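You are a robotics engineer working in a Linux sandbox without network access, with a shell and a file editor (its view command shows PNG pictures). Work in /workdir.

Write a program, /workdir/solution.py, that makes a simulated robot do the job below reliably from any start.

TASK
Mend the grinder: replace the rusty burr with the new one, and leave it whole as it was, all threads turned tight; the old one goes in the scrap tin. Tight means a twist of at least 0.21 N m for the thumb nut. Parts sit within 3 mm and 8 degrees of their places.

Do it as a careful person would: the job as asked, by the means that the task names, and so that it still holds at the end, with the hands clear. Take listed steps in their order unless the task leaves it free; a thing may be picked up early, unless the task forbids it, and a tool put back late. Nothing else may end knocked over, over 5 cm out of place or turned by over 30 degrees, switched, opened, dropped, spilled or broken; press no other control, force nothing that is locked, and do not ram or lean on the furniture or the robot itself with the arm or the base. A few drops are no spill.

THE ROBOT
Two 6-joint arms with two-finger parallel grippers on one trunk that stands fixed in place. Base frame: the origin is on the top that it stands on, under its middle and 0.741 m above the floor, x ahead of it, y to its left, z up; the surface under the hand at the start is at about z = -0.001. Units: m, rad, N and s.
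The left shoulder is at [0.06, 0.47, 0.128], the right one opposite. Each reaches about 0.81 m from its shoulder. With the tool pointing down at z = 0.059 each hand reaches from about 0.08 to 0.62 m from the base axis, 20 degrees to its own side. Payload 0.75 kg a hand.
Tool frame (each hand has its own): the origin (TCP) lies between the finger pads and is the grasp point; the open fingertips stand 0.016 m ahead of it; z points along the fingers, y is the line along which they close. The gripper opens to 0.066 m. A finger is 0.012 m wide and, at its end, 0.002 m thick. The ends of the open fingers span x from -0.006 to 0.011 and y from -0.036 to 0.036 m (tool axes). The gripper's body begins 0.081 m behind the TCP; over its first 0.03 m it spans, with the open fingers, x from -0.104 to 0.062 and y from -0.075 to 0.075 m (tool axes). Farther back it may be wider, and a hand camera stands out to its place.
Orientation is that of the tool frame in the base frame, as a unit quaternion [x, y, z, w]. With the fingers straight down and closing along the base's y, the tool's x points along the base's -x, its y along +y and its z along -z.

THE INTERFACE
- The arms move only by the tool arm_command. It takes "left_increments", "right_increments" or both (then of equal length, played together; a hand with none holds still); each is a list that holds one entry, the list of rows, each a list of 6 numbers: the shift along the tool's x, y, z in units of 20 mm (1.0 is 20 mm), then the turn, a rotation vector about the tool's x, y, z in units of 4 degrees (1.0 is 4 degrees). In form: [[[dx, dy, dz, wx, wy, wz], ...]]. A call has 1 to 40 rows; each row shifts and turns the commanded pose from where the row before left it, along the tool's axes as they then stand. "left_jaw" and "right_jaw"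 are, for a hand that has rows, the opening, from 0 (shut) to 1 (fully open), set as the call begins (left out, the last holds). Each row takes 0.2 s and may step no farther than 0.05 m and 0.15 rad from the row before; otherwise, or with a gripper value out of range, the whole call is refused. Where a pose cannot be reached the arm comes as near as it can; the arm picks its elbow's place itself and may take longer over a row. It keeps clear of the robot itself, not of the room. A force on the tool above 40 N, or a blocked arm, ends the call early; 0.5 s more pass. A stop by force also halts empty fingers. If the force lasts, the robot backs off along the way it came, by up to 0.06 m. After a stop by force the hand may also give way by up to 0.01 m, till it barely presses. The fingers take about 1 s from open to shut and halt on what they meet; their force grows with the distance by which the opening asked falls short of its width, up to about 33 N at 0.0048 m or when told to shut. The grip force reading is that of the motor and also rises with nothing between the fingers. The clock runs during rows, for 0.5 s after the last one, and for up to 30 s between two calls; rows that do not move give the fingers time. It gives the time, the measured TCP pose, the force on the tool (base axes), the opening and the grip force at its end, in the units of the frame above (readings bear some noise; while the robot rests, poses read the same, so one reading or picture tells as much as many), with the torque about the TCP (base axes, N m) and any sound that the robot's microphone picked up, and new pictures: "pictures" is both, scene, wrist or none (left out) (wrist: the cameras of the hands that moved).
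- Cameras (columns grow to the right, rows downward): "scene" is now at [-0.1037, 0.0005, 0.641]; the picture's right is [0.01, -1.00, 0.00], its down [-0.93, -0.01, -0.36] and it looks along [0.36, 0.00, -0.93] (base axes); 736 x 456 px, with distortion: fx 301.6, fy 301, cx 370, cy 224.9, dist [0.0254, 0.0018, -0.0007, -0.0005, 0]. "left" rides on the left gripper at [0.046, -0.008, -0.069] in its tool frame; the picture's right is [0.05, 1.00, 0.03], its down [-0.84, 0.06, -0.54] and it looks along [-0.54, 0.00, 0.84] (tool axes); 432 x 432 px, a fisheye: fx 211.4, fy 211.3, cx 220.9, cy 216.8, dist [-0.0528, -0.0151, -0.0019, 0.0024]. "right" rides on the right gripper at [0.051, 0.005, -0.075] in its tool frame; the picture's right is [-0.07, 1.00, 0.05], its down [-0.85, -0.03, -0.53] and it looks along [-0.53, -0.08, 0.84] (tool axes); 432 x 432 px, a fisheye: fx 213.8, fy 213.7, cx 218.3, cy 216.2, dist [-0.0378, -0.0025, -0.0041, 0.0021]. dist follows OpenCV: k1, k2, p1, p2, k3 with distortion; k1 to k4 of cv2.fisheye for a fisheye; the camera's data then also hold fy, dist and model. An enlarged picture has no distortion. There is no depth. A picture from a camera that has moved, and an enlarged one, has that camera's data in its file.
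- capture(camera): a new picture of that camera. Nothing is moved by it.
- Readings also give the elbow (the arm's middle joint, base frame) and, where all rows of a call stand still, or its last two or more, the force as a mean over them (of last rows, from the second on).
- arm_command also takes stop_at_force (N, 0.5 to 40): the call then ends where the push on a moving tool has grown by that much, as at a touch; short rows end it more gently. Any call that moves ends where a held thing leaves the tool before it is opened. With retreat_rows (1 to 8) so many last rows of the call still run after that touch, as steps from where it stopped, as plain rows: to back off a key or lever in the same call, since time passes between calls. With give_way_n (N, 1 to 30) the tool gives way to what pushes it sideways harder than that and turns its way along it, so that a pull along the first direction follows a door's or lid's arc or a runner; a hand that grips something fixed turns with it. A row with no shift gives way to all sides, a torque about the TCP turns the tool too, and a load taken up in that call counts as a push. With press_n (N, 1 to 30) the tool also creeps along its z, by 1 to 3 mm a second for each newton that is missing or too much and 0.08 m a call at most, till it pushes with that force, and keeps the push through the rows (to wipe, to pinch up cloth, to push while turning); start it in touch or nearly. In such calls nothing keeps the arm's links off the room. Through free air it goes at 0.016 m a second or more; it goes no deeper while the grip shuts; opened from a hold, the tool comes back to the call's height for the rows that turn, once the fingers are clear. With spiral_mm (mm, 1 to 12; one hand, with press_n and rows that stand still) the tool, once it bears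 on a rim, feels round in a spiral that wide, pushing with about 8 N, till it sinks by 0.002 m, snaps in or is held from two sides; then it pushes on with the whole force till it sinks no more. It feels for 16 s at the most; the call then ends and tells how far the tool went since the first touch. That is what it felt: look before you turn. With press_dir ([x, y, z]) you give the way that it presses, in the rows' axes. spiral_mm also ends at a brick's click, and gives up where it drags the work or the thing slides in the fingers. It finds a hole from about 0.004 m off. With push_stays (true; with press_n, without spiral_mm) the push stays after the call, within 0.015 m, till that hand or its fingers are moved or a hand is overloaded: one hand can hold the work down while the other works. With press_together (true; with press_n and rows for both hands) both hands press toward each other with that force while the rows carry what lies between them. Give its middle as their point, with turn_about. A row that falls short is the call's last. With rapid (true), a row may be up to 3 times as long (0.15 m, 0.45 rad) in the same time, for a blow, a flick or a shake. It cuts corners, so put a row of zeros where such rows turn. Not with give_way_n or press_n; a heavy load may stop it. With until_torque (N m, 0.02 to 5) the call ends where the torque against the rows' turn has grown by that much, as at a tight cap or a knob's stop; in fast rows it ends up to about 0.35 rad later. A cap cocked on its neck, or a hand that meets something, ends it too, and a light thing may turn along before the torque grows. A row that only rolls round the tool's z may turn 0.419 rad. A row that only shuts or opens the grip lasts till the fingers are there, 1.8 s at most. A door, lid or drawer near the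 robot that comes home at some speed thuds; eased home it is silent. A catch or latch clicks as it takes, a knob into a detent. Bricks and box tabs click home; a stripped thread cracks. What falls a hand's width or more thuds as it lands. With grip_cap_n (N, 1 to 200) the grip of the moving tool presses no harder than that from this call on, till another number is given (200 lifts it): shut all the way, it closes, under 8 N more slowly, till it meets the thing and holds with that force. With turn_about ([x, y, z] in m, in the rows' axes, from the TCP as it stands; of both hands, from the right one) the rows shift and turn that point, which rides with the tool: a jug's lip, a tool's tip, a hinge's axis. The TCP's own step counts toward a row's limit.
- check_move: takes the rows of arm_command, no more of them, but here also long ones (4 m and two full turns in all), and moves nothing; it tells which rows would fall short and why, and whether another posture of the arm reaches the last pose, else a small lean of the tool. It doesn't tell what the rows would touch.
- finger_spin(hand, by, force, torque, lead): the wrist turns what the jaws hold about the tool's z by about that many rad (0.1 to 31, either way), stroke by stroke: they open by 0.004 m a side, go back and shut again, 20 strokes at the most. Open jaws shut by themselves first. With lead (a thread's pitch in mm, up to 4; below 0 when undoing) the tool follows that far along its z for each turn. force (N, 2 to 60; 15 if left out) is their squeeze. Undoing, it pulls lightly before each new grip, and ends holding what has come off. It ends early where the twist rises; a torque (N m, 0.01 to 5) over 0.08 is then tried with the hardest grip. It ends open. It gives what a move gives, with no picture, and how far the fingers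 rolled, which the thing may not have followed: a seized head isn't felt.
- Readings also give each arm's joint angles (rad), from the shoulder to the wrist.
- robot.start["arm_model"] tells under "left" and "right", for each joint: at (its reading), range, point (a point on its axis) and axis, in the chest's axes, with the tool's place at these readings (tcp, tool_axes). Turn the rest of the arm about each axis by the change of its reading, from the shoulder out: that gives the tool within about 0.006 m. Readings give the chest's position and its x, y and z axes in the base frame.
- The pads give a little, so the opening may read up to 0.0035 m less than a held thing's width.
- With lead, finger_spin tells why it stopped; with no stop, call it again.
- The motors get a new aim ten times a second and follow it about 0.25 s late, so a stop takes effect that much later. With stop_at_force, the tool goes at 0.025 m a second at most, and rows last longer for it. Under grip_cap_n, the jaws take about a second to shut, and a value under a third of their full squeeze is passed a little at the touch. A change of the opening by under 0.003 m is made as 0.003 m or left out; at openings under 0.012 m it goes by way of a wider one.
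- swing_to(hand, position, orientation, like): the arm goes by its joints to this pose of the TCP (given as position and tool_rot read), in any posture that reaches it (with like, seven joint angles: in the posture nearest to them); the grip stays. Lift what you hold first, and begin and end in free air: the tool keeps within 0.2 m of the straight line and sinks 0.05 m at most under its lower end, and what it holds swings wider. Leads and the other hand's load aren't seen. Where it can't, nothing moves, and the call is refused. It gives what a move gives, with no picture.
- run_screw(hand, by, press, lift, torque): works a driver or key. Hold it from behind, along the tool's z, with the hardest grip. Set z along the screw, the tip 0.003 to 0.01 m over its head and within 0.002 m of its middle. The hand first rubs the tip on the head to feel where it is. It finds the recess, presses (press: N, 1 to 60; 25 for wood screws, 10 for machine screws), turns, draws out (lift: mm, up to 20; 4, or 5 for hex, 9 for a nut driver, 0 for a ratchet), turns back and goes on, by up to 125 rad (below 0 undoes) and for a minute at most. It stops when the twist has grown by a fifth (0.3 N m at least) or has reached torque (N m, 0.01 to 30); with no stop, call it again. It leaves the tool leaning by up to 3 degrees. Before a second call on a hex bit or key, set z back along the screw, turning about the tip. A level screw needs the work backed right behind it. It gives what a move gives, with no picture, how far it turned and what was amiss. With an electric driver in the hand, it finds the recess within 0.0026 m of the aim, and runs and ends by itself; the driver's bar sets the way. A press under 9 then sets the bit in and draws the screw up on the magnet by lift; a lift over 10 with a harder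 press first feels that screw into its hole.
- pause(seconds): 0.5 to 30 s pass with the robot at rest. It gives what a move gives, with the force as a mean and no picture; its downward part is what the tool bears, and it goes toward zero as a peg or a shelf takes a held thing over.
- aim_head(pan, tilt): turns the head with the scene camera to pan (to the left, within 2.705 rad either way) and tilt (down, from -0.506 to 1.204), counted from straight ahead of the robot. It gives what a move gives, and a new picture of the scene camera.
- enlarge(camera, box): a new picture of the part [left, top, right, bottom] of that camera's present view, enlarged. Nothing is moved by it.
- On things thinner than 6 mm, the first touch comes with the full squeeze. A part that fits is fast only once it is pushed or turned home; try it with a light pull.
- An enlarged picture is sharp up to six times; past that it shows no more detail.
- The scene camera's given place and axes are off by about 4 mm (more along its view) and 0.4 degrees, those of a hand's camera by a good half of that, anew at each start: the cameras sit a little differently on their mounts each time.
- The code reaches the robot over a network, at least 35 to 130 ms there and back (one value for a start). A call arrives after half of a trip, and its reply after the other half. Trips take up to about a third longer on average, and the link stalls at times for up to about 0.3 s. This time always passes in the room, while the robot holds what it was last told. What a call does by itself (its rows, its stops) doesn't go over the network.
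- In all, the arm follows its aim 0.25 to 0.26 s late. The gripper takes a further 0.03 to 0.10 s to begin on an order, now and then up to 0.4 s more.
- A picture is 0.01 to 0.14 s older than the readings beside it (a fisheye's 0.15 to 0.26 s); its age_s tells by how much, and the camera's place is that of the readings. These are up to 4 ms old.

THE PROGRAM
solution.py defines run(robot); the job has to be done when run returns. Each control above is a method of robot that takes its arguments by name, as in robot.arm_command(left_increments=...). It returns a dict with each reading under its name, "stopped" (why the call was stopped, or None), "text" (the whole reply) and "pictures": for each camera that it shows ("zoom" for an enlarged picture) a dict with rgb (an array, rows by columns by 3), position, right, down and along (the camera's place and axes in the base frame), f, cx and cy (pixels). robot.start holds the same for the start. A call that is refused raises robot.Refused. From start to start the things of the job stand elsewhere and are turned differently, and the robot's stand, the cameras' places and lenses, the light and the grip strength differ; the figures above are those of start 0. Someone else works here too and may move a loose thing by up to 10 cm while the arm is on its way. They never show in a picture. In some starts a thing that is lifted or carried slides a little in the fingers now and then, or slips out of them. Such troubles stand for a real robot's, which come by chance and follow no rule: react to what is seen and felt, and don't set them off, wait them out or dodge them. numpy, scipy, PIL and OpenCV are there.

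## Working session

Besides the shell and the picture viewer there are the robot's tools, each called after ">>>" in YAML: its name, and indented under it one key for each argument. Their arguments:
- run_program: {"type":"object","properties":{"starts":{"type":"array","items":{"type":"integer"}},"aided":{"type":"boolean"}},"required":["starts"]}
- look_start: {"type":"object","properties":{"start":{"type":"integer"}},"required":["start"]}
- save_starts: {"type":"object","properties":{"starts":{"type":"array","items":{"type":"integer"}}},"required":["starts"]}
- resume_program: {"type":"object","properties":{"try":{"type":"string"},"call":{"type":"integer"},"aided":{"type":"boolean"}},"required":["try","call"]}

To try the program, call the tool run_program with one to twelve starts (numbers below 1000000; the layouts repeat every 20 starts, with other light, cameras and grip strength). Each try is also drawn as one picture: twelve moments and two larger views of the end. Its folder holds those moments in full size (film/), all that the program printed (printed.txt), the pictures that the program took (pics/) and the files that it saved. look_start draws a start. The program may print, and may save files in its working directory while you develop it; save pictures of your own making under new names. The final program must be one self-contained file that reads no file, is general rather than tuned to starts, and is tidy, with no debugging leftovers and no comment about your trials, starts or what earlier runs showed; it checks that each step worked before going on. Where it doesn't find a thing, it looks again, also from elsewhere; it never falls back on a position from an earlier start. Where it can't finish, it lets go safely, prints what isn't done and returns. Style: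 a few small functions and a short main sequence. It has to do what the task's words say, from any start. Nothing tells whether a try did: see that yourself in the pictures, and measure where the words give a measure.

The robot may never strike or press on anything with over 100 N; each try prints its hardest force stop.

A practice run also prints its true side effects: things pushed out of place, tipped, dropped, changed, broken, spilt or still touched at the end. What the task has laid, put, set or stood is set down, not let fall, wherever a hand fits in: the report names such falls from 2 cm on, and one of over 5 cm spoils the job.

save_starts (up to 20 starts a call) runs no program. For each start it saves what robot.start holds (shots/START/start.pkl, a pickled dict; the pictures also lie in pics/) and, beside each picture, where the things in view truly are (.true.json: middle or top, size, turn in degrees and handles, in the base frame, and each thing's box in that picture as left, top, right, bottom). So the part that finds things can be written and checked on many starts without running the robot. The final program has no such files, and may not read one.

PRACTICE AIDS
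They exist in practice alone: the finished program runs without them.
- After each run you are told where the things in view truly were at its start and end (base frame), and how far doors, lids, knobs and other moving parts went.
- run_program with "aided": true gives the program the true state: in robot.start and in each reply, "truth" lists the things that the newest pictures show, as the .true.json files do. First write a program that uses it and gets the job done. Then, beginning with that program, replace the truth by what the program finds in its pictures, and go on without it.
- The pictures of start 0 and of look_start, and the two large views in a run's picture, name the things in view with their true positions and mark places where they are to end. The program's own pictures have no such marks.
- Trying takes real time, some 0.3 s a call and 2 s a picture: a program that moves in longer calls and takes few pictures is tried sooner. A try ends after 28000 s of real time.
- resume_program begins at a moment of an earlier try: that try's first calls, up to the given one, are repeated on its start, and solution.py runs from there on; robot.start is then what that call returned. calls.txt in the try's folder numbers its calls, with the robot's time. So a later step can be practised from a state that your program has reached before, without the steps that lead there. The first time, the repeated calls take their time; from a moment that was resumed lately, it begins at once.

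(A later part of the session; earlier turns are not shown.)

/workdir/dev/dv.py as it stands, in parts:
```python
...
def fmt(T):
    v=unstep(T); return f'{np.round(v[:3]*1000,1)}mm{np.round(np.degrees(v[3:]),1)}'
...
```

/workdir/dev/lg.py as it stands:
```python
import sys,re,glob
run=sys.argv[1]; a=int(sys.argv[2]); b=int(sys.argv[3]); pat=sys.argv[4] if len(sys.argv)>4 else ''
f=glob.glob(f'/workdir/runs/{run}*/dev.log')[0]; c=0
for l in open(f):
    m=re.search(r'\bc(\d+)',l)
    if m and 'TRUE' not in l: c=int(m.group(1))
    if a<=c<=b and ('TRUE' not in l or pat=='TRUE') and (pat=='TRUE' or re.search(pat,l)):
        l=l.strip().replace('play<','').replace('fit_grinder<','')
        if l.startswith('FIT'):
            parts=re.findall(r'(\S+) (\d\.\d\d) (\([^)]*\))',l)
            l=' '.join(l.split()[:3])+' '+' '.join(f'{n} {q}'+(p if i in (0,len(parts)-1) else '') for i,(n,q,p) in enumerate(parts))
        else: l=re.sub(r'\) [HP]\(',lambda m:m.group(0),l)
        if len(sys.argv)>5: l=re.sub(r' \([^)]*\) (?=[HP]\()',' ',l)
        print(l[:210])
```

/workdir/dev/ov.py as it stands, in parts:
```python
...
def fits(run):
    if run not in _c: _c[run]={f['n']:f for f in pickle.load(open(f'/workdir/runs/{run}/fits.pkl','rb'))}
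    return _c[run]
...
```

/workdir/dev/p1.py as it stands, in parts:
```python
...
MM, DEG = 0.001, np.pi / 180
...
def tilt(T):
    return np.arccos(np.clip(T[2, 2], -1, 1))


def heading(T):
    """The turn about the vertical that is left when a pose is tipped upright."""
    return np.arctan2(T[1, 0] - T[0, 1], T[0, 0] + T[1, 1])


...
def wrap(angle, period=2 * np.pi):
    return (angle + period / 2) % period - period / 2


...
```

```bash
cd /workdir/dev; grep -n "FIT.*crank" ../runs/026_start36/dev.log | sed -E 's/(base|burr|hopper) [0-9.]+ \([^)]*\)//g' | cut -c1-170 | awk 'NR<4 || NR>10'; grep -n "put_on" ../runs/026_start36/dev.log | grep open | cut -c1-200; cat tr.py
```

```text
10:  FIT4 c9 fit_grinder<find_grinder<survey    crank 0.37 (-0.1,0.6,0.2|h-2.3 t0.3,-0.0) nut 0.89 (-0.0,0.8,0.7|h-2.6 t-0.2,0.8)
11:  FIT5 c9 fit_grinder<find_grinder<survey    crank 0.37 (0.4,0.5,0.1|h-0.2 t0.3,-1.2) nut 0.89 (0.3,0.8,0.7|h17.7 t0.4,0.6)
12:  FIT6 c9 fit_grinder<find_grinder<survey    crank 0.32 (0.5,0.5,0.2|h1.4 t0.3,-1.9) nut 0.89 (0.7,0.5,0.5|h-5.4 t0.5,0.7)
20:  FIT14 c9 fit_grinder<find_grinder<survey    crank 0.47 (-0.6,-0.4,0.2|h-0.4 t0.0,-3.3) nut 0.88 (-0.8,-0.2,0.4|h-17.0 t-0.4,-0.7)
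21:  FIT15 c9 fit_grinder<find_grinder<survey    crank 0.86 (-1.0,0.1,-0.2|h2.9 t-0.4,4.2) nut 0.89 (-0.9,0.1,0.4|h3.5 t-0.8,-0.0)
22:  FIT16 c9 fit_grinder<find_grinder<survey    crank 0.46 (-0.7,0.1,0.2|h1.2 t0.2,0.6) nut 0.89 (-0.7,0.4,0.4|h-20.0 t-0.8,-0.2)
23:  FIT17 c9 fit_grinder<find_grinder<survey    crank 0.46 (-0.6,0.4,0.0|h3.7 t0.0,1.2) nut 0.89 (-0.6,0.6,0.6|h0.4 t-0.7,0.4)
24:  FIT18 c9 fit_grinder<find_grinder<survey    crank 0.38 (-0.4,0.5,0.1|h1.0 t0.3,0.8) nut 0.88 (-0.2,0.8,0.4|h-22.7 t-0.8,0.4)
28:  FIT19 c15 fit_grinder<locate<face_grinder    crank 0.80 (-13.2,-1.7,0.2|h-1.0 t1.0,7.9) nut 0.89 (-12.7,-1.4,-0.3|h-2.0 t-0.7,1.6)
31:  FIT20 c18 fit_grinder<locate<confirm    crank 0.83 (0.1,-0.4,-0.9|h-0.8 t-0.8,4.5) nut 0.90 (0.2,-0.3,-0.2|h-0.8 t-0.2,-0.3)
44:  FIT21 c31 fit_grinder<locate<confirm    crank 0.82 (-1.1,-0.1,-0.9|h0.6 t-0.1,5.6) nut 0.94 (-0.8,-0.2,-0.7|h1.3 t0.2,0.4)
54:  FIT22 c41 fit_grinder<locate<confirm    crank 0.80 (-0.1,-0.4,-0.7|h1.0 t-0.0,5.6) nut 0.95 (-0.3,-0.3,-0.6|h0.6 t0.2,0.1)
69:  FIT23 c56 fit_grinder<locate<confirm    crank 0.81 (0.0,0.2,-0.1|h-0.2 t-0.4,6.0) nut 0.96 (0.1,-0.3,-0.3|h0.7 t0.2,-0.1)
83:  FIT24 c70 fit_grinder<locate<confirm    crank 0.83 (0.2,-0.0,-0.3|h-0.2 t-0.3,5.5) nut 0.93 (-0.1,0.3,-0.8|h-0.1 t-0.0,0.1)
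100:  FIT25 c87 fit_grinder<locate<confirm    crank 0.85 (-0.3,0.0,-0.3|h0.0 t-0.4,5.6) nut 0.95 (-0.2,-0.1,-0.8|h0.4 t-0.1,0.1)
113:  FIT26 c100 fit_grinder<locate<confirm    crank 0.73 (-0.2,-0.1,0.5|h0.4 t1.2,5.7) nut 0.88 (-0.2,-0.0,-0.7|h1.0 t0.4,-0.0)
126:  FIT27 c113 fit_grinder<locate<confirm    crank 0.82 (0.0,0.0,-0.6|h-0.4 t-0.6,5.6) nut 0.95 (-0.1,-0.1,-1.1|h1.0 t0.2,-0.0)
139:  FIT28 c126 fit_grinder<locate<confirm    crank 0.82 (-0.3,0.1,-0.2|h0.1 t-0.3,5.8) nut 0.95 (0.0,-0.2,-1.0|h0.7 t-0.1,-0.1)
160:  FIT29 c147 fit_grinder<locate<confirm    crank 0.69 (-0.2,-0.0,0.6|h0.0 t0.5,4.5) nut 0.90 (-0.1,-0.1,-0.7|h0.4 t-0.0,0.1)
179:  FIT30 c166 fit_grinder<locate<confirm    crank 0.83 (-0.2,-0.1,-0.8|h-0.3 t-0.5,5.5) nut 0.95 (-0.0,-0.2,-1.2|h1.1 t0.2,0.2)
196:  FIT31 c183 fit_grinder<locate<confirm    crank 0.84 (0.2,0.3,-0.5|h0.2 t-0.4,5.8) nut 0.95 (-0.1,-0.3,-1.2|h-0.1 t-0.0,-0.1)
211:  FIT32 c198 fit_grinder<locate<confirm    crank 0.81 (0.0,-0.2,-0.5|h-0.0 t-0.5,5.6) nut 0.96 (0.1,0.2,-1.1|h0.7 t-0.1,-0.1)
227:  FIT33 c214 fit_grinder<locate<confirm    crank 0.80 (-0.0,0.2,-0.4|h-0.1 t-0.4,5.5) nut 0.96 (-0.0,0.2,-0.9|h0.9 t0.0,0.2)
243:  FIT34 c230 fit_grinder<locate<confirm    crank 0.84 (-0.2,-0.3,-0.3|h-0.0 t-0.6,5.5) nut 0.96 (-0.3,-0.1,-1.0|h0.7 t0.1,0.1)
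259:  FIT35 c246 fit_grinder<locate<confirm    crank 0.82 (0.1,-0.1,-0.5|h-0.1 t-0.4,5.4) nut 0.92 (-0.3,-0.1,-1.2|h0.8 t0.1,-0.2)
280:  FIT36 c267 fit_grinder<locate<confirm    crank 0.78 (-0.4,0.3,0.5|h0.6 t1.4,5.3) nut 0.94 (-0.0,-0.4,-0.6|h0.4 t-0.1,0.1)
299:  FIT37 c286 fit_grinder<locate<confirm    crank 0.83 (0.1,-0.2,-0.9|h-0.4 t-0.5,5.5) nut 0.96 (0.3,0.0,-1.3|h0.8 t-0.1,0.1)
318:  FIT38 c305 fit_grinder<locate<confirm    crank 0.85 (-0.2,0.1,-0.4|h-0.0 t-0.4,5.5) nut 0.94 (-0.0,0.1,-0.9|h1.2 t0.1,-0.1)
361:  FIT41 c349 fit_grinder<locate<face_grinder    crank 0.77 (0.8,-0.0,2.1|h-1.2 t-0.1,7.5)
364:  FIT42 c352 fit_grinder<locate<confirm    crank 0.90 (-0.2,0.2,-0.8|h0.4 t0.7,7.2)
377:  FIT43 c365 see_held<set_down<lay_aside crank 0.81 (-0.2,-0.1,-0.1|h-0.0 t0.5,0.8)
402:  FIT44 c390 sight<look_again<set_down crank 0.94 (0.2,0.5,-0.3|h0.5 t0.4,0.0)
588:  FIT117 c528 sight<find<prepare crank 0.88 (1.8,1.8,-0.2|h0.8 t1.0,-1.1)
790:  FIT175 c700 sight<find<mount crank 0.87 (0.1,0.1,-0.1|h-0.1 t0.1,-0.3)
795:  FIT176 c705 sight<look_again<pick_up crank 0.96 (-1.4,-0.6,0.3|h-0.8 t-0.9,0.5)
798:  FIT177 c708 sight<look_again<pick_up crank 0.98 (0.6,0.1,0.2|h-0.2 t0.1,0.1)
819:  FIT178 c729 see_held<line_up<put_on crank 0.84 (-0.5,0.3,0.0|h0.5 t0.5,1.1)
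824:  FIT180 c734 see_held<line_up<put_on crank 0.80 (0.4,-0.3,0.2|h-0.9 t-0.9,-0.4)
863:  FIT181 c773 fit_grinder<locate<confirm    crank 0.89 (-0.6,-0.3,0.1|h-0.1 t-0.6,8.2)
900:  FIT187 c809 fit_grinder<locate<line_up    crank 0.89 (-0.5,-0.6,0.5|h0.3 t0.3,8.5)
929:  FIT189 c838 fit_grinder<locate<confirm    crank 0.88 (-0.3,-0.4,-0.6|h-0.1 t-0.3,7.5) nut 0.89 (-0.4,0.2,-0.7|h1.4 t0.1,0.3)
936:  FIT190 c845 fit_grinder<locate<face_grinder    crank 0.77 (0.9,1.1,1.2|h-0.2 t-0.2,7.9) nut 0.87 (1.0,-1.0,0.8|h-1.9 t-0.6,0.3)
939:  FIT191 c848 fit_grinder<locate<confirm    crank 0.85 (-0.5,-0.2,-1.2|h-0.2 t-0.8,7.6) nut 0.92 (-0.2,0.3,-1.5|h0.4 t0.0,0.1)
952:  FIT192 c861 fit_grinder<locate<confirm    crank 0.92 (0.5,0.7,0.2|h0.6 t0.1,7.6) nut 0.90 (0.5,-0.4,0.1|h-1.2 t-0.4,-0.3)
963:  FIT193 c872 fit_grinder<locate<confirm    crank 0.90 (0.1,0.3,-0.4|h0.1 t0.3,8.4) nut 0.89 (0.0,0.0,-0.1|h-0.4 t0.2,-0.2)
977:  FIT194 c886 fit_grinder<locate<confirm    crank 0.91 (-0.1,0.0,-0.3|h-0.0 t0.3,8.5) nut 0.92 (0.2,-0.2,0.3|h-0.5 t0.3,0.2)
993:  FIT195 c902 fit_grinder<locate<confirm    crank 0.91 (0.2,0.3,0.2|h0.1 t0.3,8.3) nut 0.93 (-0.1,-0.1,0.8|h-0.8 t-0.2,0.3)
1006:  FIT196 c915 fit_grinder<locate<confirm    crank 0.92 (0.0,0.1,-0.4|h-0.0 t0.1,8.5) nut 0.89 (-0.1,0.0,0.1|h-0.4 t-0.0,-0.0)
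1025:  FIT197 c934 fit_grinder<locate<confirm    crank 0.89 (-0.0,0.4,0.1|h0.0 t0.4,8.1) nut 0.92 (0.0,0.1,1.2|h-0.3 t0.3,0.1)
1038:  FIT198 c947 fit_grinder<locate<confirm    crank 0.90 (0.1,0.1,0.0|h-0.1 t-0.2,8.1) nut 0.94 (0.2,0.1,0.7|h-0.3 t0.0,0.1)
1050:  FIT199 c959 fit_grinder<locate<confirm    crank 0.92 (-0.1,0.3,-0.3|h0.1 t0.3,8.3) nut 0.92 (0.1,-0.1,0.1|h-0.2 t-0.2,0.3)
1061:  FIT200 c970 fit_grinder<locate<confirm    crank 0.90 (0.2,-0.0,-0.5|h0.1 t0.1,8.3) nut 0.90 (-0.2,-0.0,0.1|h-0.3 t-0.2,0.0)
1073:  FIT201 c982 fit_grinder<locate<confirm    crank 0.90 (0.0,0.1,-0.3|h-0.0 t0.2,8.6) nut 0.92 (-0.0,-0.1,0.2|h0.0 t0.2,-0.0)
1089:  FIT202 c998 fit_grinder<locate<confirm    crank 0.91 (-0.3,0.4,0.1|h-0.1 t0.2,8.6) nut 0.91 (-0.2,-0.4,0.6|h-0.5 t0.2,0.2)
1103:  FIT203 c1012 fit_grinder<locate<confirm    crank 0.87 (0.3,0.4,-0.2|h-0.2 t-0.0,8.4) nut 0.90 (-0.1,0.3,0.4|h-0.6 t0.2,0.1)
1117:  FIT204 c1026 fit_grinder<locate<confirm    crank 0.90 (-0.2,0.0,-0.2|h0.3 t0.2,8.6) nut 0.92 (0.3,0.2,0.3|h0.1 t-0.2,0.1)
1130:  FIT205 c1039 fit_grinder<locate<confirm    crank 0.89 (0.2,0.1,-0.4|h0.0 t0.3,8.5) nut 0.90 (-0.2,-0.1,0.3|h-0.1 t-0.1,-0.1)
1143:  FIT206 c1052 fit_grinder<locate<confirm    crank 0.88 (0.0,0.1,-0.2|h-0.2 t0.1,8.4) nut 0.90 (-0.0,-0.1,0.5|h0.1 t0.1,-0.1)
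1156:  FIT207 c1065 fit_grinder<locate<confirm    crank 0.94 (0.2,0.3,-0.2|h0.1 t-0.2,8.1) nut 0.94 (-0.0,0.1,0.5|h-0.3 t0.3,0.3)
1169:  FIT208 c1078 fit_grinder<locate<confirm    crank 0.89 (-0.0,-0.2,-0.5|h-0.2 t-0.5,7.9) nut 0.91 (0.2,0.3,0.3|h-0.1 t-0.1,0.1)
1181:  FIT209 c1090 fit_grinder<locate<confirm    crank 0.88 (0.2,0.4,-0.1|h-0.4 t-0.9,7.0) nut 0.91 (0.2,-0.2,1.1|h-0.3 t0.3,-0.1)
1195:  FIT210 c1104 fit_grinder<locate<confirm    crank 0.89 (-0.0,0.1,-0.6|h-0.1 t-0.1,6.2) nut 0.91 (-0.1,-0.1,0.1|h0.3 t0.1,-0.4)
1211:  FIT211 c1120 fit_grinder<locate<confirm    crank 0.84 (0.4,0.1,-0.3|h-0.3 t-0.0,5.6) nut 0.93 (0.1,0.3,0.3|h-0.4 t0.2,0.1)
1228:  FIT212 c1137 fit_grinder<locate<confirm    crank 0.91 (-0.2,0.2,-0.4|h-0.2 t-0.1,5.0) nut 0.91 (0.3,-0.0,0.4|h0.1 t-0.1,0.0)
1247:  FIT213 c1156 fit_grinder<locate<confirm    crank 0.88 (-0.0,0.1,-0.7|h-0.1 t0.2,4.2) nut 0.89 (-0.1,0.1,0.1|h-0.4 t-0.1,-0.1)
1256:  FIT214 c1165 fit_grinder<locate<confirm    crank 0.88 (0.4,0.3,-0.2|h-0.0 t0.0,4.4) nut 0.90 (0.1,-0.3,0.5|h-0.3 t-0.1,-0.1)
1265:  FIT215 c1174 fit_grinder<locate<confirm    crank 0.87 (-0.2,0.1,-0.7|h0.2 t0.5,3.4) nut 0.91 (-0.3,-0.0,0.4|h0.9 t0.1,-0.1)
1278:  FIT216 c1187 fit_grinder<locate<confirm    crank 0.85 (-0.0,0.2,-0.6|h-0.2 t0.5,2.8) nut 0.93 (0.0,-0.1,0.4|h-0.4 t0.2,0.1)
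1294:  FIT217 c1203 fit_grinder<locate<confirm    crank 0.84 (0.0,0.0,-0.4|h-0.1 t0.7,2.2) nut 0.89 (0.1,0.2,0.3|h0.1 t-0.1,0.0)
1307:  FIT218 c1216 fit_grinder<locate<confirm    crank 0.89 (0.2,0.7,-0.2|h-3.6 t0.5,1.6) nut 0.91 (0.4,-0.2,0.5|h-0.6 t-0.0,-0.2)
1320:  FIT219 c1229 fit_grinder<locate<confirm    crank 0.83 (0.3,0.0,-0.4|h-0.2 t0.2,1.6) nut 0.88 (-0.3,-0.2,0.1|h-0.2 t0.1,-0.1)
1332:  FIT220 c1241 fit_grinder<locate<confirm    crank 0.90 (-0.4,-0.4,0.2|h0.5 t0.4,2.2) nut 0.93 (-0.2,0.5,0.1|h0.4 t0.0,0.3)
690:c605 t707 r play<open<put_on (378.3,-38.8,103.9|h88.2 t-0.1,-21.8) H(-0.5,-0.7,103.4|h-179.6 t-0.1,-21.8) F[-4 -4  1] M-0.05 w52.1 
779:c689 t797 r play<open<put_on (379.6,-39.9,137.7|h64.8 t-0.3,-32.6) H(0.6,0.6,137.1|h157.0 t-0.3,-32.6) F[1 2 3] M-0.05 w51.9 
857:c767 t879 r play<open<put_on (378.5,-39.7,161.9|h68.7 t-1.2,-22.3) H(0.4,-0.5,161.4|h160.8 t-1.2,-22.3) F[-2 -2  2] M-0.05 w51.7 
924:c833 t960 r play<open<put_on (378.8,-39.0,172.8|h42.3 t-0.0,-23.2) H(-0.3,-0.2,172.3|h134.4 t-0.0,-23.2) F[1 0 3] M-0.02 w51.0 
"""tr.py RUN FROM TO names : prints the calls at which the true state of the named things changed"""
import sys,re,glob
run=sys.argv[1]; a=int(sys.argv[2]); b=int(sys.argv[3]); names=sys.argv[4].split(',')
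c=0; last=None; pend=None
for l in open(glob.glob(f'/workdir/runs/{run}*/dev.log')[0]):
    if 'TRUE' in l:
        s=' '.join(re.sub(r'\s+',' ',m.group(0)) for n in names for m in [re.search(n+r'[a-z ]*\[[^\]]*\]\S*',l)] if m)
        if s and s!=last: pend=last=s
        continue
    m=re.search(r'\bc(\d+)',l)
    if m: c=int(m.group(1))
    if pend and a<=c<=b: print(re.sub(r' \([^)]*\) (?=[HP]\()',' ',l.strip().replace('play<',''))[:95],'=>',pend)
    pend=None
```

```bash
cd /workdir/dev; python3 lg.py 026_start28 582 680 '' s | grep -v "move<lift" | awk 'NR<30 || /FIT|open|close/'; OMP_NUM_THREADS=1 python3 ov.py 026_start28 116 118 119 121
```

```text
c582 t737 l rest<look<see_held P(-197.6,-145.3,88.7|h-16.2 t0.3,-0.3) F[0 0 3] M-0.05 w20.1
FIT115 c583 see_held<scrap<attempt burr 0.84(0.2,1.9,0.6|h-0.4 t0.1,-0.5)
c584 t738 l rest<look<sight P(-196.9,-143.5,89.3|h-16.6 t0.4,-0.9) F[0 0 3] M-0.03 w20.1
FIT116 c585 sight<look_again<scrap tin 0.85(-15.5,4.1,-11.5|h-0.0 t-0.5,0.3)
c586 t739 l rest<look<see_held P(-196.9,-143.5,89.3|h-16.6 t0.4,-0.9) F[1 0 3] M-0.04 w20.1
FIT117 c587 see_held<set_down<scrap burr 0.84(-0.0,-0.0,-0.0|h-0.2 t-0.1,0.1)
c588 t742 l move<go P(-156.1,-135.8,23.2|h-16.7 t-0.2,0.4) F[-2  6 -1] M-0.02 w20.1
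c589 t743 l move<lower P(-147.7,-134.5,22.6|h-16.8 t0.7,-0.9) F[-1  4  1] M0.00 w20.1
c590 t744 l move<lower P(-150.0,-134.3,20.6|h-16.6 t0.3,-0.5) F[-2  3  0] M0.03 w20.1
c591 t744 l move<lower P(-150.1,-132.6,18.7|h-16.2 t0.5,-0.2) F[0 0 2] M0.02 w20.1
c592 t745 l move<lower P(-151.4,-133.9,16.4|h-16.4 t0.3,-0.2) F[-1 -1  3] M-0.05 w20.1
c593 t746 l move<lower P(-150.8,-133.6,11.9|h-16.3 t0.1,-0.2) F[ 0 -1  3] M-0.06 w20.1
c594 t747 l move<lower P(-152.5,-134.3,10.0|h-16.4 t-0.0,0.3) F[-1  1  0] M0.03 w20.1
c595 t748 l move<lower P(-150.5,-133.8,8.2|h-16.4 t0.2,-0.2) F[-1  0  2] M-0.09 w20.1
c596 t749 l move<lower P(-149.9,-133.9,6.9|h-16.5 t0.2,-0.2) F[-1  0  3] M-0.03 w20.1
c597 t750 l move<lower P(-151.7,-134.3,5.7|h-16.7 t0.1,0.2) F[-2  4  7] M0.03 w20.1
c598 t750 l move<lower P(-150.3,-133.6,5.2|h-16.9 t0.4,-0.2) F[-2  2  9] M0.00 w20.1
c599 t753 l open<set_down H(-150.0,-133.5,39.6|h13.2 t0.6,-30.1) F[ 1 -2  1] M0.04 w52.0
c605 t759 l rest<look<sight H(-178.3,-141.0,92.7|h13.5 t0.3,-30.6) F[ 2 -6 -2] M-0.03 w52.0
FIT118 c606 sight<look_again<set_down burr 0.86(0.7,0.2,0.8|h-0.3 t0.4,0.1)
c607 t762 l move<go H(-179.7,-142.3,228.7|h13.3 t0.4,-29.9) F[ 0 -2 -5] M0.02 w52.0
c608 t766 l move<go H(-486.2,-16.1,316.2|h83.3 t-1.6,-0.1) F[-4 -1 -6] M0.00 w52.0
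FIT119 c609 sight<find<scrap tin 0.97(16.5,-8.8,-0.7|h0.1 t1.4,-0.5)
TROUBLE c609 the rusty burr is not in the scrap tin
FIT120 c610 sight<find<scrap tin 0.97(0.0,-0.1,-0.3|h-0.0 t-0.0,0.0)
FIT121 c611 sight<find<scrap burr 0.83(1.8,-4.6,-0.1|h-0.3 t-0.4,-0.1)
c612 t768 l open<pick_up H(-486.2,-16.1,316.4|h83.3 t-1.6,-0.1) F[-4 -1 -6] M0.01 w52.0
c613 t773 l move<go H(-154.4,-136.1,211.5|h13.0 t0.8,0.7) F[-2  7 -3] M0.03 w52.0
c614 t776 l move<go H(-144.2,-139.3,128.4|h12.2 t0.4,-1.0) F[ 0 -1  4] M0.01 w52.0
FIT122 c616 sight<look_again<pick_up burr 0.91(1.6,-3.8,2.1|h-1.0 t-2.2,-1.2)
FIT123 c616 sight<look_again<pick_up burr 0.75(-0.5,-4.1,2.1|h-5.3 t-2.5,-0.1)
FIT124 c616 sight<look_again<pick_up burr 0.77(-2.5,-3.4,2.0|h1.3 t-2.1,1.4)
FIT125 c620 sight<look_again<pick_up burr 0.88(-0.6,1.7,0.6|h0.2 t0.3,-0.2)
c630 t791 l close<pick_up H(-149.4,-140.1,42.5|h11.5 t-2.5,-0.6) F[-1 -1  4] M-0.03 w20.1
FIT126 c641 see_held<scrap<attempt burr 0.84(0.1,-0.0,-0.2|h-0.4 t0.2,-0.2)
FIT127 c643 sight<look_again<scrap tin 0.84(-1.8,11.7,9.2|h-1.3 t0.2,-0.2)
FIT128 c645 see_held<set_down<scrap burr 0.82(-0.0,-0.0,0.0|h0.0 t-0.0,-0.0)
c659 t822 l open<set_down H(-164.2,-142.5,39.7|h13.7 t-0.3,0.6) F[ 0 -1  4] M0.04 w51.0
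FIT129 c666 sight<look_again<set_down burr 0.89(2.1,-3.3,0.1|h-0.6 t-2.0,-1.4)
FIT130 c669 sight<find<scrap tin 0.99(1.0,-7.3,1.9|h1.1 t-1.3,0.4)
FIT131 c670 sight<find<prepare hopper 0.99(1.5,-0.6,-0.1|h-0.2 t-0.1,-0.3)
FIT132 c671 sight<find<prepare crank 0.87(-1.2,4.1,0.1|h-0.1 t0.6,-0.1)
FIT133 c672 sight<find<prepare nut 0.85(-0.9,-1.2,-0.1|h0.5 t-0.2,-0.2)
FIT134 c674 sight<find<mount burr 0.75(-0.7,-1.7,0.1|h-21.6 t-0.1,-0.1)
FIT135 c674 sight<find<mount burr 0.67(-1.4,-1.0,0.1|h-2.0 t-0.1,-0.1)
FIT136 c674 sight<find<mount burr 0.77(-1.8,-0.2,0.1|h5.2 t-0.1,0.1)
FIT137 c675 sight<find<mount burr 0.34(-4.4,-2.1,-0.3|h5.8 t-0.5,-0.7)
FIT138 c675 sight<find<mount burr 0.28(-5.2,0.4,-0.3|h4.6 t-0.5,0.0)
FIT139 c675 sight<find<mount burr 0.25(-3.3,3.4,-0.4|h4.3 t-0.4,-0.2)
FIT140 c676 sight<find<mount burr 0.26(1.1,-0.4,-0.4|h-1.1 t-0.6,1.8)
FIT141 c676 sight<find<mount burr 0.21(1.4,-0.2,1.3|h-0.5 t1.1,1.2)
FIT142 c676 sight<find<mount burr 0.26(0.3,-1.1,-0.8|h-1.0 t1.4,1.0)
FIT143 c677 sight<find<mount burr 0.34(-0.6,-1.2,-3.3|h4.6 t-0.1,0.6)
FIT144 c677 sight<find<mount burr 0.31(-1.0,-0.8,-3.4|h2.5 t0.3,1.0)
FIT145 c677 sight<find<mount burr 0.24(-1.3,-0.5,-3.8|h-0.2 t-2.2,-0.7)
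FIT146 c678 sight<find<mount burr 0.46(-1.0,-2.9,-0.1|h-4.9 t-0.7,-0.1)
FIT147 c678 sight<find<mount burr 0.36(-1.4,-2.2,-0.1|h1.1 t-0.9,-1.0)
FIT148 c678 sight<find<mount burr 0.38(-2.8,-1.1,-0.1|h3.7 t-1.0,0.2)
FIT149 c679 sight<find<mount burr 0.24(-3.8,-3.2,-8.3|h-3.6 t-1.3,6.3)
FIT150 c679 sight<find<mount burr 0.27(3.4,-1.0,1.9|h0.2 t2.6,2.9)
FIT151 c679 sight<find<mount burr 0.26(2.3,-2.6,2.2|h-0.2 t3.1,1.0)
FIT152 c680 sight<find<mount burr 0.05(-0.4,-0.3,-0.8|h0.3 t0.1,-1.3)
FIT153 c680 sight<find<mount burr 0.00(-0.0,0.0,0.0|h0.0 t0.0,-0.0)
FIT154 c680 sight<find<mount burr 0.00(-0.0,-0.0,0.0|h0.0 t-0.0,-0.0)
```

View /workdir/dev/v1.png

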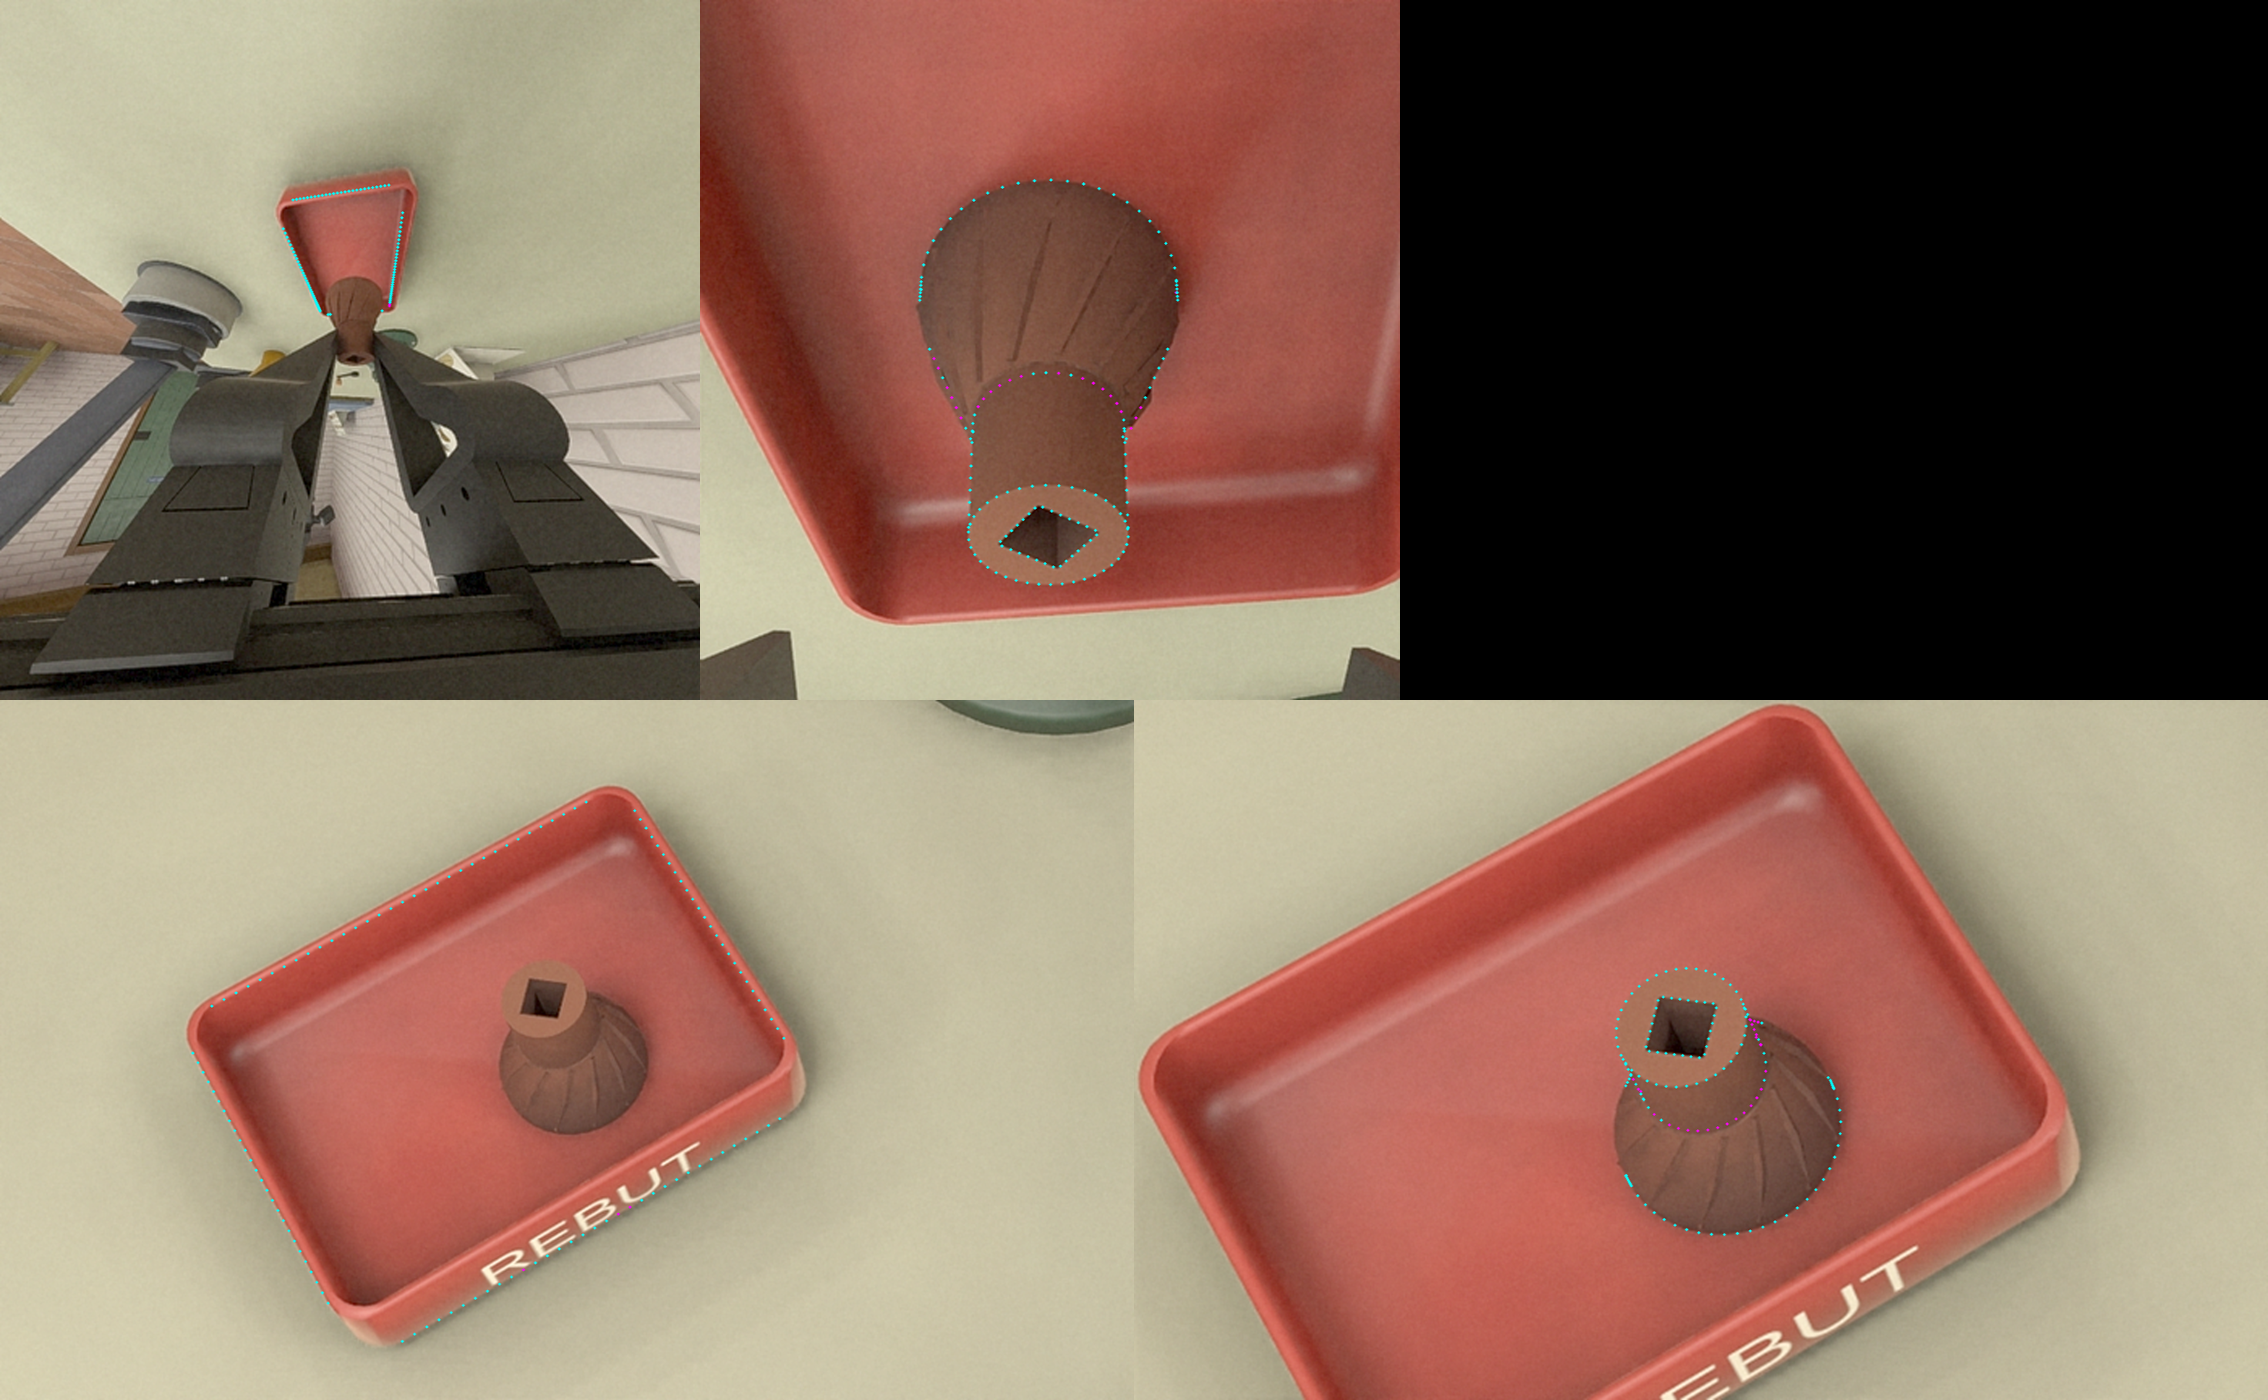

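```bash
cd /workdir/dev; cat > t19.py <<'EOF'
from ov import *
for d in sorted(sum((glob.glob(f'/workdir/runs/{p}_*') for p in sys.argv[1:]),[])):
    run=os.path.basename(d)
    if not os.path.exists(d+'/fits.pkl'): continue
    F=[f for f in fits(run).values() if f['names'][-2:]==['crank','nut'] and 'confirm' in f['who']]
    def s(f,i): 
        T=inv(f['poses'][0])@f['poses'][i]; return '%5.1f/%.1f'%(wrap(heading(T),np.pi/2)/DEG,tilt(T)/DEG)
    z=lambda f:(inv(f['poses'][0])@f['poses'][-1])[2,3]*1e3
    print(run,'first',s(F[0],-2),'z%.1f'%z(F[0]),'| crank',*(s(f,-2) for f in F[-7:]),'z%.1f'%z(F[-1]),'hop',s(F[-1],2))
EOF
OMP_NUM_THREADS=1 python3 t19.py 024 026
```

```text
024_start18 first   0.5/0.7 z164.7 | crank  -0.8/5.1  -1.0/4.1  -0.8/3.0  -0.4/1.9  -0.5/1.0  -0.6/1.0  -0.8/1.6 z164.0 hop   0.1/0.1
024_start20 first  -0.1/1.8 z165.2 | crank   0.0/6.0  -0.4/7.6  -0.5/5.7  -1.9/4.7  -2.9/3.3  -2.7/0.2  -2.5/0.7 z164.7 hop  -1.6/0.6
024_start21 first   0.6/2.7 z165.5 | crank   0.7/5.6   0.3/5.9   0.1/5.7  -1.3/3.6  -2.1/1.8  -2.5/0.9  -2.2/0.4 z164.6 hop   0.2/0.5
024_start22 first   0.3/0.5 z164.9 | crank  -0.1/7.8  -0.1/7.8  -0.2/7.6  -0.7/5.2  -1.4/2.4  -1.6/0.4  -1.3/0.5 z164.2 hop   0.3/0.2
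024_start24 first   0.4/0.7 z164.8 | crank   0.8/6.9   0.8/6.8   0.9/6.5   0.9/2.9  -1.4/2.5  -2.2/0.4  -2.0/0.5 z164.6 hop  -0.5/0.3
024_start25 first   0.4/0.6 z164.6 | crank   0.6/7.5   0.3/7.7   0.5/7.6  -0.2/4.7  -1.2/2.8  -1.5/0.5  -1.5/0.4 z164.5 hop  -0.6/0.3
024_start27 first  -0.5/4.1 z166.8 | crank   1.9/6.0   1.7/5.9   2.3/5.1   0.5/4.0   1.0/2.6  -1.4/0.6  -1.5/0.7 z164.3 hop   0.0/0.3
024_start3 first  -0.2/2.9 z166.1 | crank   3.6/4.7   3.3/5.3   4.1/3.9   3.6/1.6   0.2/0.7  -1.6/0.9  -1.2/0.3 z164.6 hop   1.7/0.2
024_start32 first   0.5/0.7 z164.9 | crank  -0.0/1.3  -0.1/0.9  -0.1/0.7  -0.0/0.8  -0.1/0.8  -0.1/0.8  -0.2/0.7 z171.4 hop  -0.5/0.0
024_start35 first   0.6/3.6 z166.2 | crank   0.2/7.6   0.2/8.1   0.4/7.6  -0.7/5.1  -2.2/3.0  -1.6/1.1  -1.7/0.4 z164.5 hop  -3.0/0.3
024_start37 first   0.2/1.0 z164.4 | crank   0.1/2.9   0.1/3.3   0.1/1.6  -0.0/0.8  -0.6/0.9  -0.8/0.2  -1.4/0.9 z164.5 hop  -0.3/0.2
024_start6 first  -0.1/4.7 z166.6 | crank   1.1/4.5   0.4/4.1   0.1/3.8   1.1/4.6   0.2/3.2  -0.0/3.0   0.2/3.2 z171.8 hop  -0.4/0.1
026_start23 first  -0.1/3.2 z166.0 | crank   3.6/2.8   4.3/1.4   4.3/1.3   2.8/1.6   0.8/0.6  -1.6/0.3  -1.7/0.4 z164.4 hop   1.8/0.3
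026_start26 first  -0.1/4.8 z166.6 | crank  -1.6/2.4  -1.7/2.7  -1.5/1.8  -1.5/1.0  -1.4/0.4  -1.5/0.1  -1.6/0.8 z164.6 hop   0.4/0.2
026_start28 first   0.4/2.1 z165.7 | crank  -1.2/3.3  -1.2/2.6  -1.0/2.0  -1.1/1.5  -0.8/0.8  -0.6/0.7  -0.5/1.2 z163.9 hop   3.0/0.3
026_start29 first  -0.1/0.5 z164.8 | crank   4.1/0.7   4.3/0.1   3.9/1.6   2.3/0.1   1.0/1.0  -1.6/0.4  -1.7/0.3 z164.5 hop  -0.6/0.3
026_start30 first   0.3/4.2 z166.7 | crank  -0.7/6.1  -0.3/6.5  -0.1/7.3  -0.8/5.1  -2.6/4.2  -1.6/0.6  -1.8/0.8 z164.5 hop  -1.4/0.3
026_start31 first   0.5/3.7 z166.1 | crank  -0.0/6.1  -0.7/5.1  -0.3/4.2  -0.4/3.5  -0.5/2.0  -1.2/0.8  -1.1/0.5 z164.2 hop   1.1/0.2
026_start33 first   0.1/0.4 z164.7 | crank  -0.1/7.5  -0.1/7.3  -0.2/7.3  -1.1/5.0  -2.4/3.1  -2.5/0.3  -1.8/0.8 z164.4 hop  -1.4/0.2
026_start34 first   0.4/0.5 z164.6 | crank   0.5/7.5   0.5/7.5   0.5/7.3  -0.8/5.1  -1.4/2.5  -1.7/1.0  -2.1/0.2 z164.5 hop   0.7/0.1
026_start36 first  -0.2/4.9 z166.9 | crank  -1.1/4.4  -0.9/3.4  -1.2/2.9  -1.3/2.3  -4.8/1.7  -5.1/1.6  -4.5/2.3 z163.3 hop   1.9/0.1
026_start38 first   0.3/0.9 z164.6 | crank  -0.6/4.2  -1.0/4.4  -0.6/3.0  -0.6/1.9  -0.7/0.6  -0.6/0.6  -1.1/1.7 z163.8 hop  -6.0/0.2
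026_start39 first  -0.1/5.1 z166.8 | crank   1.4/5.7   1.5/5.4   2.6/2.7   1.2/1.7   0.2/0.3  -2.2/0.4  -1.7/0.3 z164.3 hop  -2.0/0.3
026_start52 first   0.5/0.8 z164.7 | crank   0.3/7.7   0.4/7.4   0.3/7.3  -0.4/5.1  -1.6/2.6  -1.4/1.3  -1.7/1.0 z164.5 hop   0.8/0.3
```

```bash
cd /workdir/dev; python3 lg.py 026_start36 1150 1245 'turn_nut|close|open' s; cat > t20.py <<'EOF'
from ov import *
for run in sys.argv[1:]:
    F=[f for f in fits(run).values() if 'hopper' in f['names'] and 'locate' in f['who']]
    print(run,*('c%d:%.1f'%(f['call'],wrap(heading(inv(f['poses'][0])@f['poses'][2]),np.pi)/DEG) for f in F))
for d in sorted(glob.glob('/workdir/runs/02[46]_*')):
    run=os.path.basename(d)
    print(run,[(fmt(inv(f['guesses'][0])@f['poses'][0]),f['shares'].round(2)) for f in fits(run).values() if f['names']==['tin'] and 'look_again' in f['who']])
EOF
OMP_NUM_THREADS=1 python3 t20.py 026_start38 026_start28
```

```text
c1150 t1378 r move<turn_nut P(0.1,-0.7,164.2|h101.1 t-0.1,0.4) F[ -3  -8 -10] M0.06 w27.9
c1151 t1380 r open<run_down H(0.9,-1.6,175.2|h100.6 t0.3,-11.4) F[ 0  0 -4] M0.04 w51.9
c1162 t1391 r close<grip_nut H(-0.7,-0.4,171.9|h-169.6 t0.4,-11.3) F[-1  1  1] M-0.07 w27.9
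c1163 t1393 r open<grip_nut H(-0.4,-0.4,171.2|h-169.6 t0.4,-11.4) F[6 7 2] M0.02 w51.9
c1167 t1396 r close<grip_nut H(0.5,-0.3,177.7|h-169.3 t0.2,-11.2) F[1 1 0] M-0.01 w28.1
c1168 t1404 r move<turn_nut P(0.1,-0.7,163.6|h11.0 t-0.3,0.5) F[ -6 -10  -2] M0.08 w28.1
c1169 t1405 r open<run_down H(0.9,-0.4,179.8|h100.9 t0.6,-11.1) F[ -7 -11  -6] M0.04 w51.0
c1180 t1418 r close<grip_nut H(1.4,0.2,176.7|h-168.2 t0.4,-11.4) F[0 1 0] M-0.07 w28.1
c1181 t1425 r move<turn_nut P(0.1,-0.6,163.3|h-79.1 t-0.1,-0.7) F[ -8 -12  -4] M0.11 w27.9
c1182 t1426 r open<run_down H(1.1,-0.4,176.3|h100.8 t0.2,-11.3) F[-1 -1  0] M0.01 w51.0
c1196 t1440 r close<grip_nut H(0.7,-0.3,178.5|h-169.4 t0.5,-11.5) F[2 3 0] M-0.03 w27.9
c1197 t1449 r move<turn_nut P(0.5,-0.1,163.1|h-169.3 t0.2,-0.4) F[ -7 -10  -8] M0.08 w27.9
c1198 t1450 r open<run_down H(1.0,0.1,178.0|h100.7 t0.7,-11.8) F[ 0  0 -2] M0.03 w51.0
c1209 t1462 r close<grip_nut H(-0.7,-0.5,172.4|h-169.1 t0.3,-12.2) F[5 7 1] M-0.04 w27.9
c1210 t1470 r move<turn_nut P(0.1,-0.2,162.8|h101.0 t0.5,0.3) F[ -6 -10 -11] M0.10 w27.9
c1211 t1472 r open<run_down H(1.4,1.4,174.7|h100.8 t0.5,-12.2) F[-2 -4 -6] M0.07 w51.9
c1222 t1484 r close<grip_nut H(-0.5,-1.0,171.2|h-169.6 t0.9,-11.7) F[8 9 4] M0.04 w27.9
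c1223 t1485 r move<turn_nut P(0.1,-0.1,163.2|h95.7 t-0.3,-0.2) F[-9 -8 -2] M-0.19 w27.9 stopped in row 3 (right hand): the torque grew by the amount asked; th
c1224 t1486 r open<run_down H(-1.0,-0.6,171.2|h-173.5 t0.6,-11.6) F[5 7 3] M0.03 w51.9
c1233 t1495 r close<grip_nut H(1.0,-0.4,174.5|h-174.7 t0.2,-12.0) F[12 14  4] M0.09 w27.9
c1234 t1496 r move<turn_nut P(-0.0,-0.1,163.3|h95.5 t0.1,-0.3) F[11 12  3] M0.23 w27.9
c1235 t1496 r move<turn_nut P(-0.0,-0.1,163.3|h95.3 t-0.0,-0.5) F[ 1 -1  0] M0.27 w27.9
c1236 t1497 r move<turn_nut P(0.0,-0.1,163.3|h94.4 t-0.1,-0.5) F[12 13  4] M0.39 w27.9
c1237 t1498 r move<turn_nut P(-0.1,-0.0,163.3|h93.7 t0.2,-0.7) F[12 14  4] M0.44 w27.9
c1238 t1499 r move<turn_nut P(0.0,-0.1,163.3|h92.9 t-0.0,-0.8) F[11 11  3] M0.47 w27.9
c1239 t1500 r open<wring H(0.6,-1.0,174.5|h-179.1 t0.3,-12.1) F[11 13  4] M0.02 w51.0
026_start38 c16:0.3 c19:0.1 c30:-0.0 c41:-0.2 c53:-0.3 c71:-0.3 c85:-0.3 c99:-0.2 c114:-0.3 c131:-0.3 c146:-0.2 c162:-0.3 c178:-0.3 c195:-0.3 c216:-0.3 c237:-0.2 c252:-0.3 c270:-0.3 c287:-0.3 c320:0.3 c323:0.4 c334:-0.1 c363:0.2 c366:0.4 c376:-0.1 c417:0.2 c420:-0.3 c466:0.3 c469:0.6 c786:-0.1 c918:-0.5 c951:0.7 c987:-0.7 c1019:-0.7 c1025:-0.5 c1028:-0.6 c1038:0.4 c1049:0.4 c1063:-4.0 c1077:-4.6 c1091:-4.7 c1108:-5.1 c1120:-5.4 c1135:-6.0 c1148:-5.7 c1164:-5.5 c1180:-5.5 c1193:-5.1 c1209:-5.5 c1224:-5.4 c1240:-6.1 c1252:-9.1 c1266:-8.5 c1281:-6.1 c1294:-6.0 c1307:-6.0
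026_start28 c15:0.3 c18:-0.1 c26:-0.2 c42:-0.1 c55:-0.3 c69:-0.4 c84:-0.2 c97:-0.4 c109:-0.3 c123:-0.5 c137:-0.5 c157:-0.3 c177:-0.2 c194:-0.4 c215:-0.3 c236:-0.4 c253:-0.2 c270:-0.3 c291:-0.3 c311:-0.3 c332:-0.4 c358:-0.3 c376:-0.3 c396:-0.3 c441:0.3 c444:1.5 c491:0.3 c494:0.5 c830:0.1 c865:-0.1 c905:0.6 c939:-0.3 c968:-1.2 c975:-0.2 c978:0.9 c988:0.9 c1000:0.9 c1013:0.9 c1027:0.9 c1040:0.9 c1058:0.9 c1072:0.9 c1083:0.9 c1099:0.9 c1115:1.0 c1126:1.0 c1136:1.0 c1149:1.0 c1167:1.0 c1186:1.0 c1200:2.7 c1213:3.6 c1228:3.9 c1244:3.3 c1257:2.8 c1272:2.2 c1286:2.1 c1299:2.4 c1314:2.9 c1330:2.4 c1343:2.7 c1357:3.0 c1371:3.0
024_start18 [('[ -3.2 -10.3  -3.9]mm[-0.4 -0.3  2.2]', array([0.74]))]
024_start20 [('[-1.8  2.5 -5.4]mm[-0.1  0.3 -0.2]', array([0.82]))]
024_start21 [('[ 2.  -0.7 -1. ]mm[ 0.1  0.  -1.5]', array([0.9]))]
024_start22 [('[-0.6  0.7 -6.1]mm[ 0.2 -0.   0.7]', array([0.91]))]
024_start24 [('[ -2.5 -14.1  -2. ]mm[-0.5 -0.2  0.9]', array([0.79]))]
024_start25 [('[-5.1  1.6 -0.8]mm[ 0.   0.2 -2. ]', array([0.88]))]
024_start27 [('[ -1.9 -14.2  -0.8]mm[-0.2 -0.1  0.2]', array([0.69]))]
024_start3 [('[-10.    0.7  -1.8]mm[ 0.1 -0.6 -0.8]', array([0.84]))]
024_start32 [('[-5.3 -0.9 -8.5]mm[ 0.8  0.4 -0.4]', array([0.9]))]
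024_start35 [('[12.7  9.3 -0.3]mm[-0.1 -0.4  0.8]', array([0.79]))]
024_start37 [('[-3.7 -2.2 -4.4]mm[ 0.   0.2 -2.1]', array([0.75]))]
024_start6 [('[ 0.7 -1.9 -2.2]mm[ 0.  -0.  -0.7]', array([0.85]))]
026_start23 [('[-3.   4.2 -3.7]mm[ 0.4 -0.2 -0.7]', array([0.86]))]
026_start26 [('[-5.1 -3.2 -6.1]mm[-0.7 -1.2 -0.1]', array([0.84]))]
026_start28 [('[-15.5   4.1 -11.5]mm[-0.5  0.3 -0. ]', array([0.85])), ('[-1.8 11.7  9.2]mm[ 0.2 -0.2 -1.3]', array([0.84]))]
026_start29 [('[ -0.  -11.4  -0. ]mm[-0.2  0.4  1.7]', array([0.78]))]
026_start30 [('[-3.   0.4 -2.5]mm[ 0.   0.2 -0.4]', array([0.93]))]
026_start31 [('[-2.6 -0.1 -3.2]mm[ 0.2  0.2 -1.2]', array([0.89]))]
026_start33 [('[-2.8 -3.7 -3. ]mm[ 0.2 -0.1 -0.1]', array([0.75]))]
026_start34 [('[-1.2 10.4 -2. ]mm[-0.4 -0.1 -1.3]', array([0.79]))]
026_start36 [('[-2.2 -6.6 -1.7]mm[-0.  -0.2 -0.6]', array([0.71]))]
026_start38 [('[ 0.7 -9.6 -1.1]mm[-0.6 -0.3  2.1]', array([0.77]))]
026_start39 [('[ 1.   8.4 -0.7]mm[-0.3 -0.5  1.6]', array([0.75]))]
026_start52 [('[-2.9 -0.7 -4.5]mm[-0.4 -0.5 -0.5]', array([0.89]))]
```

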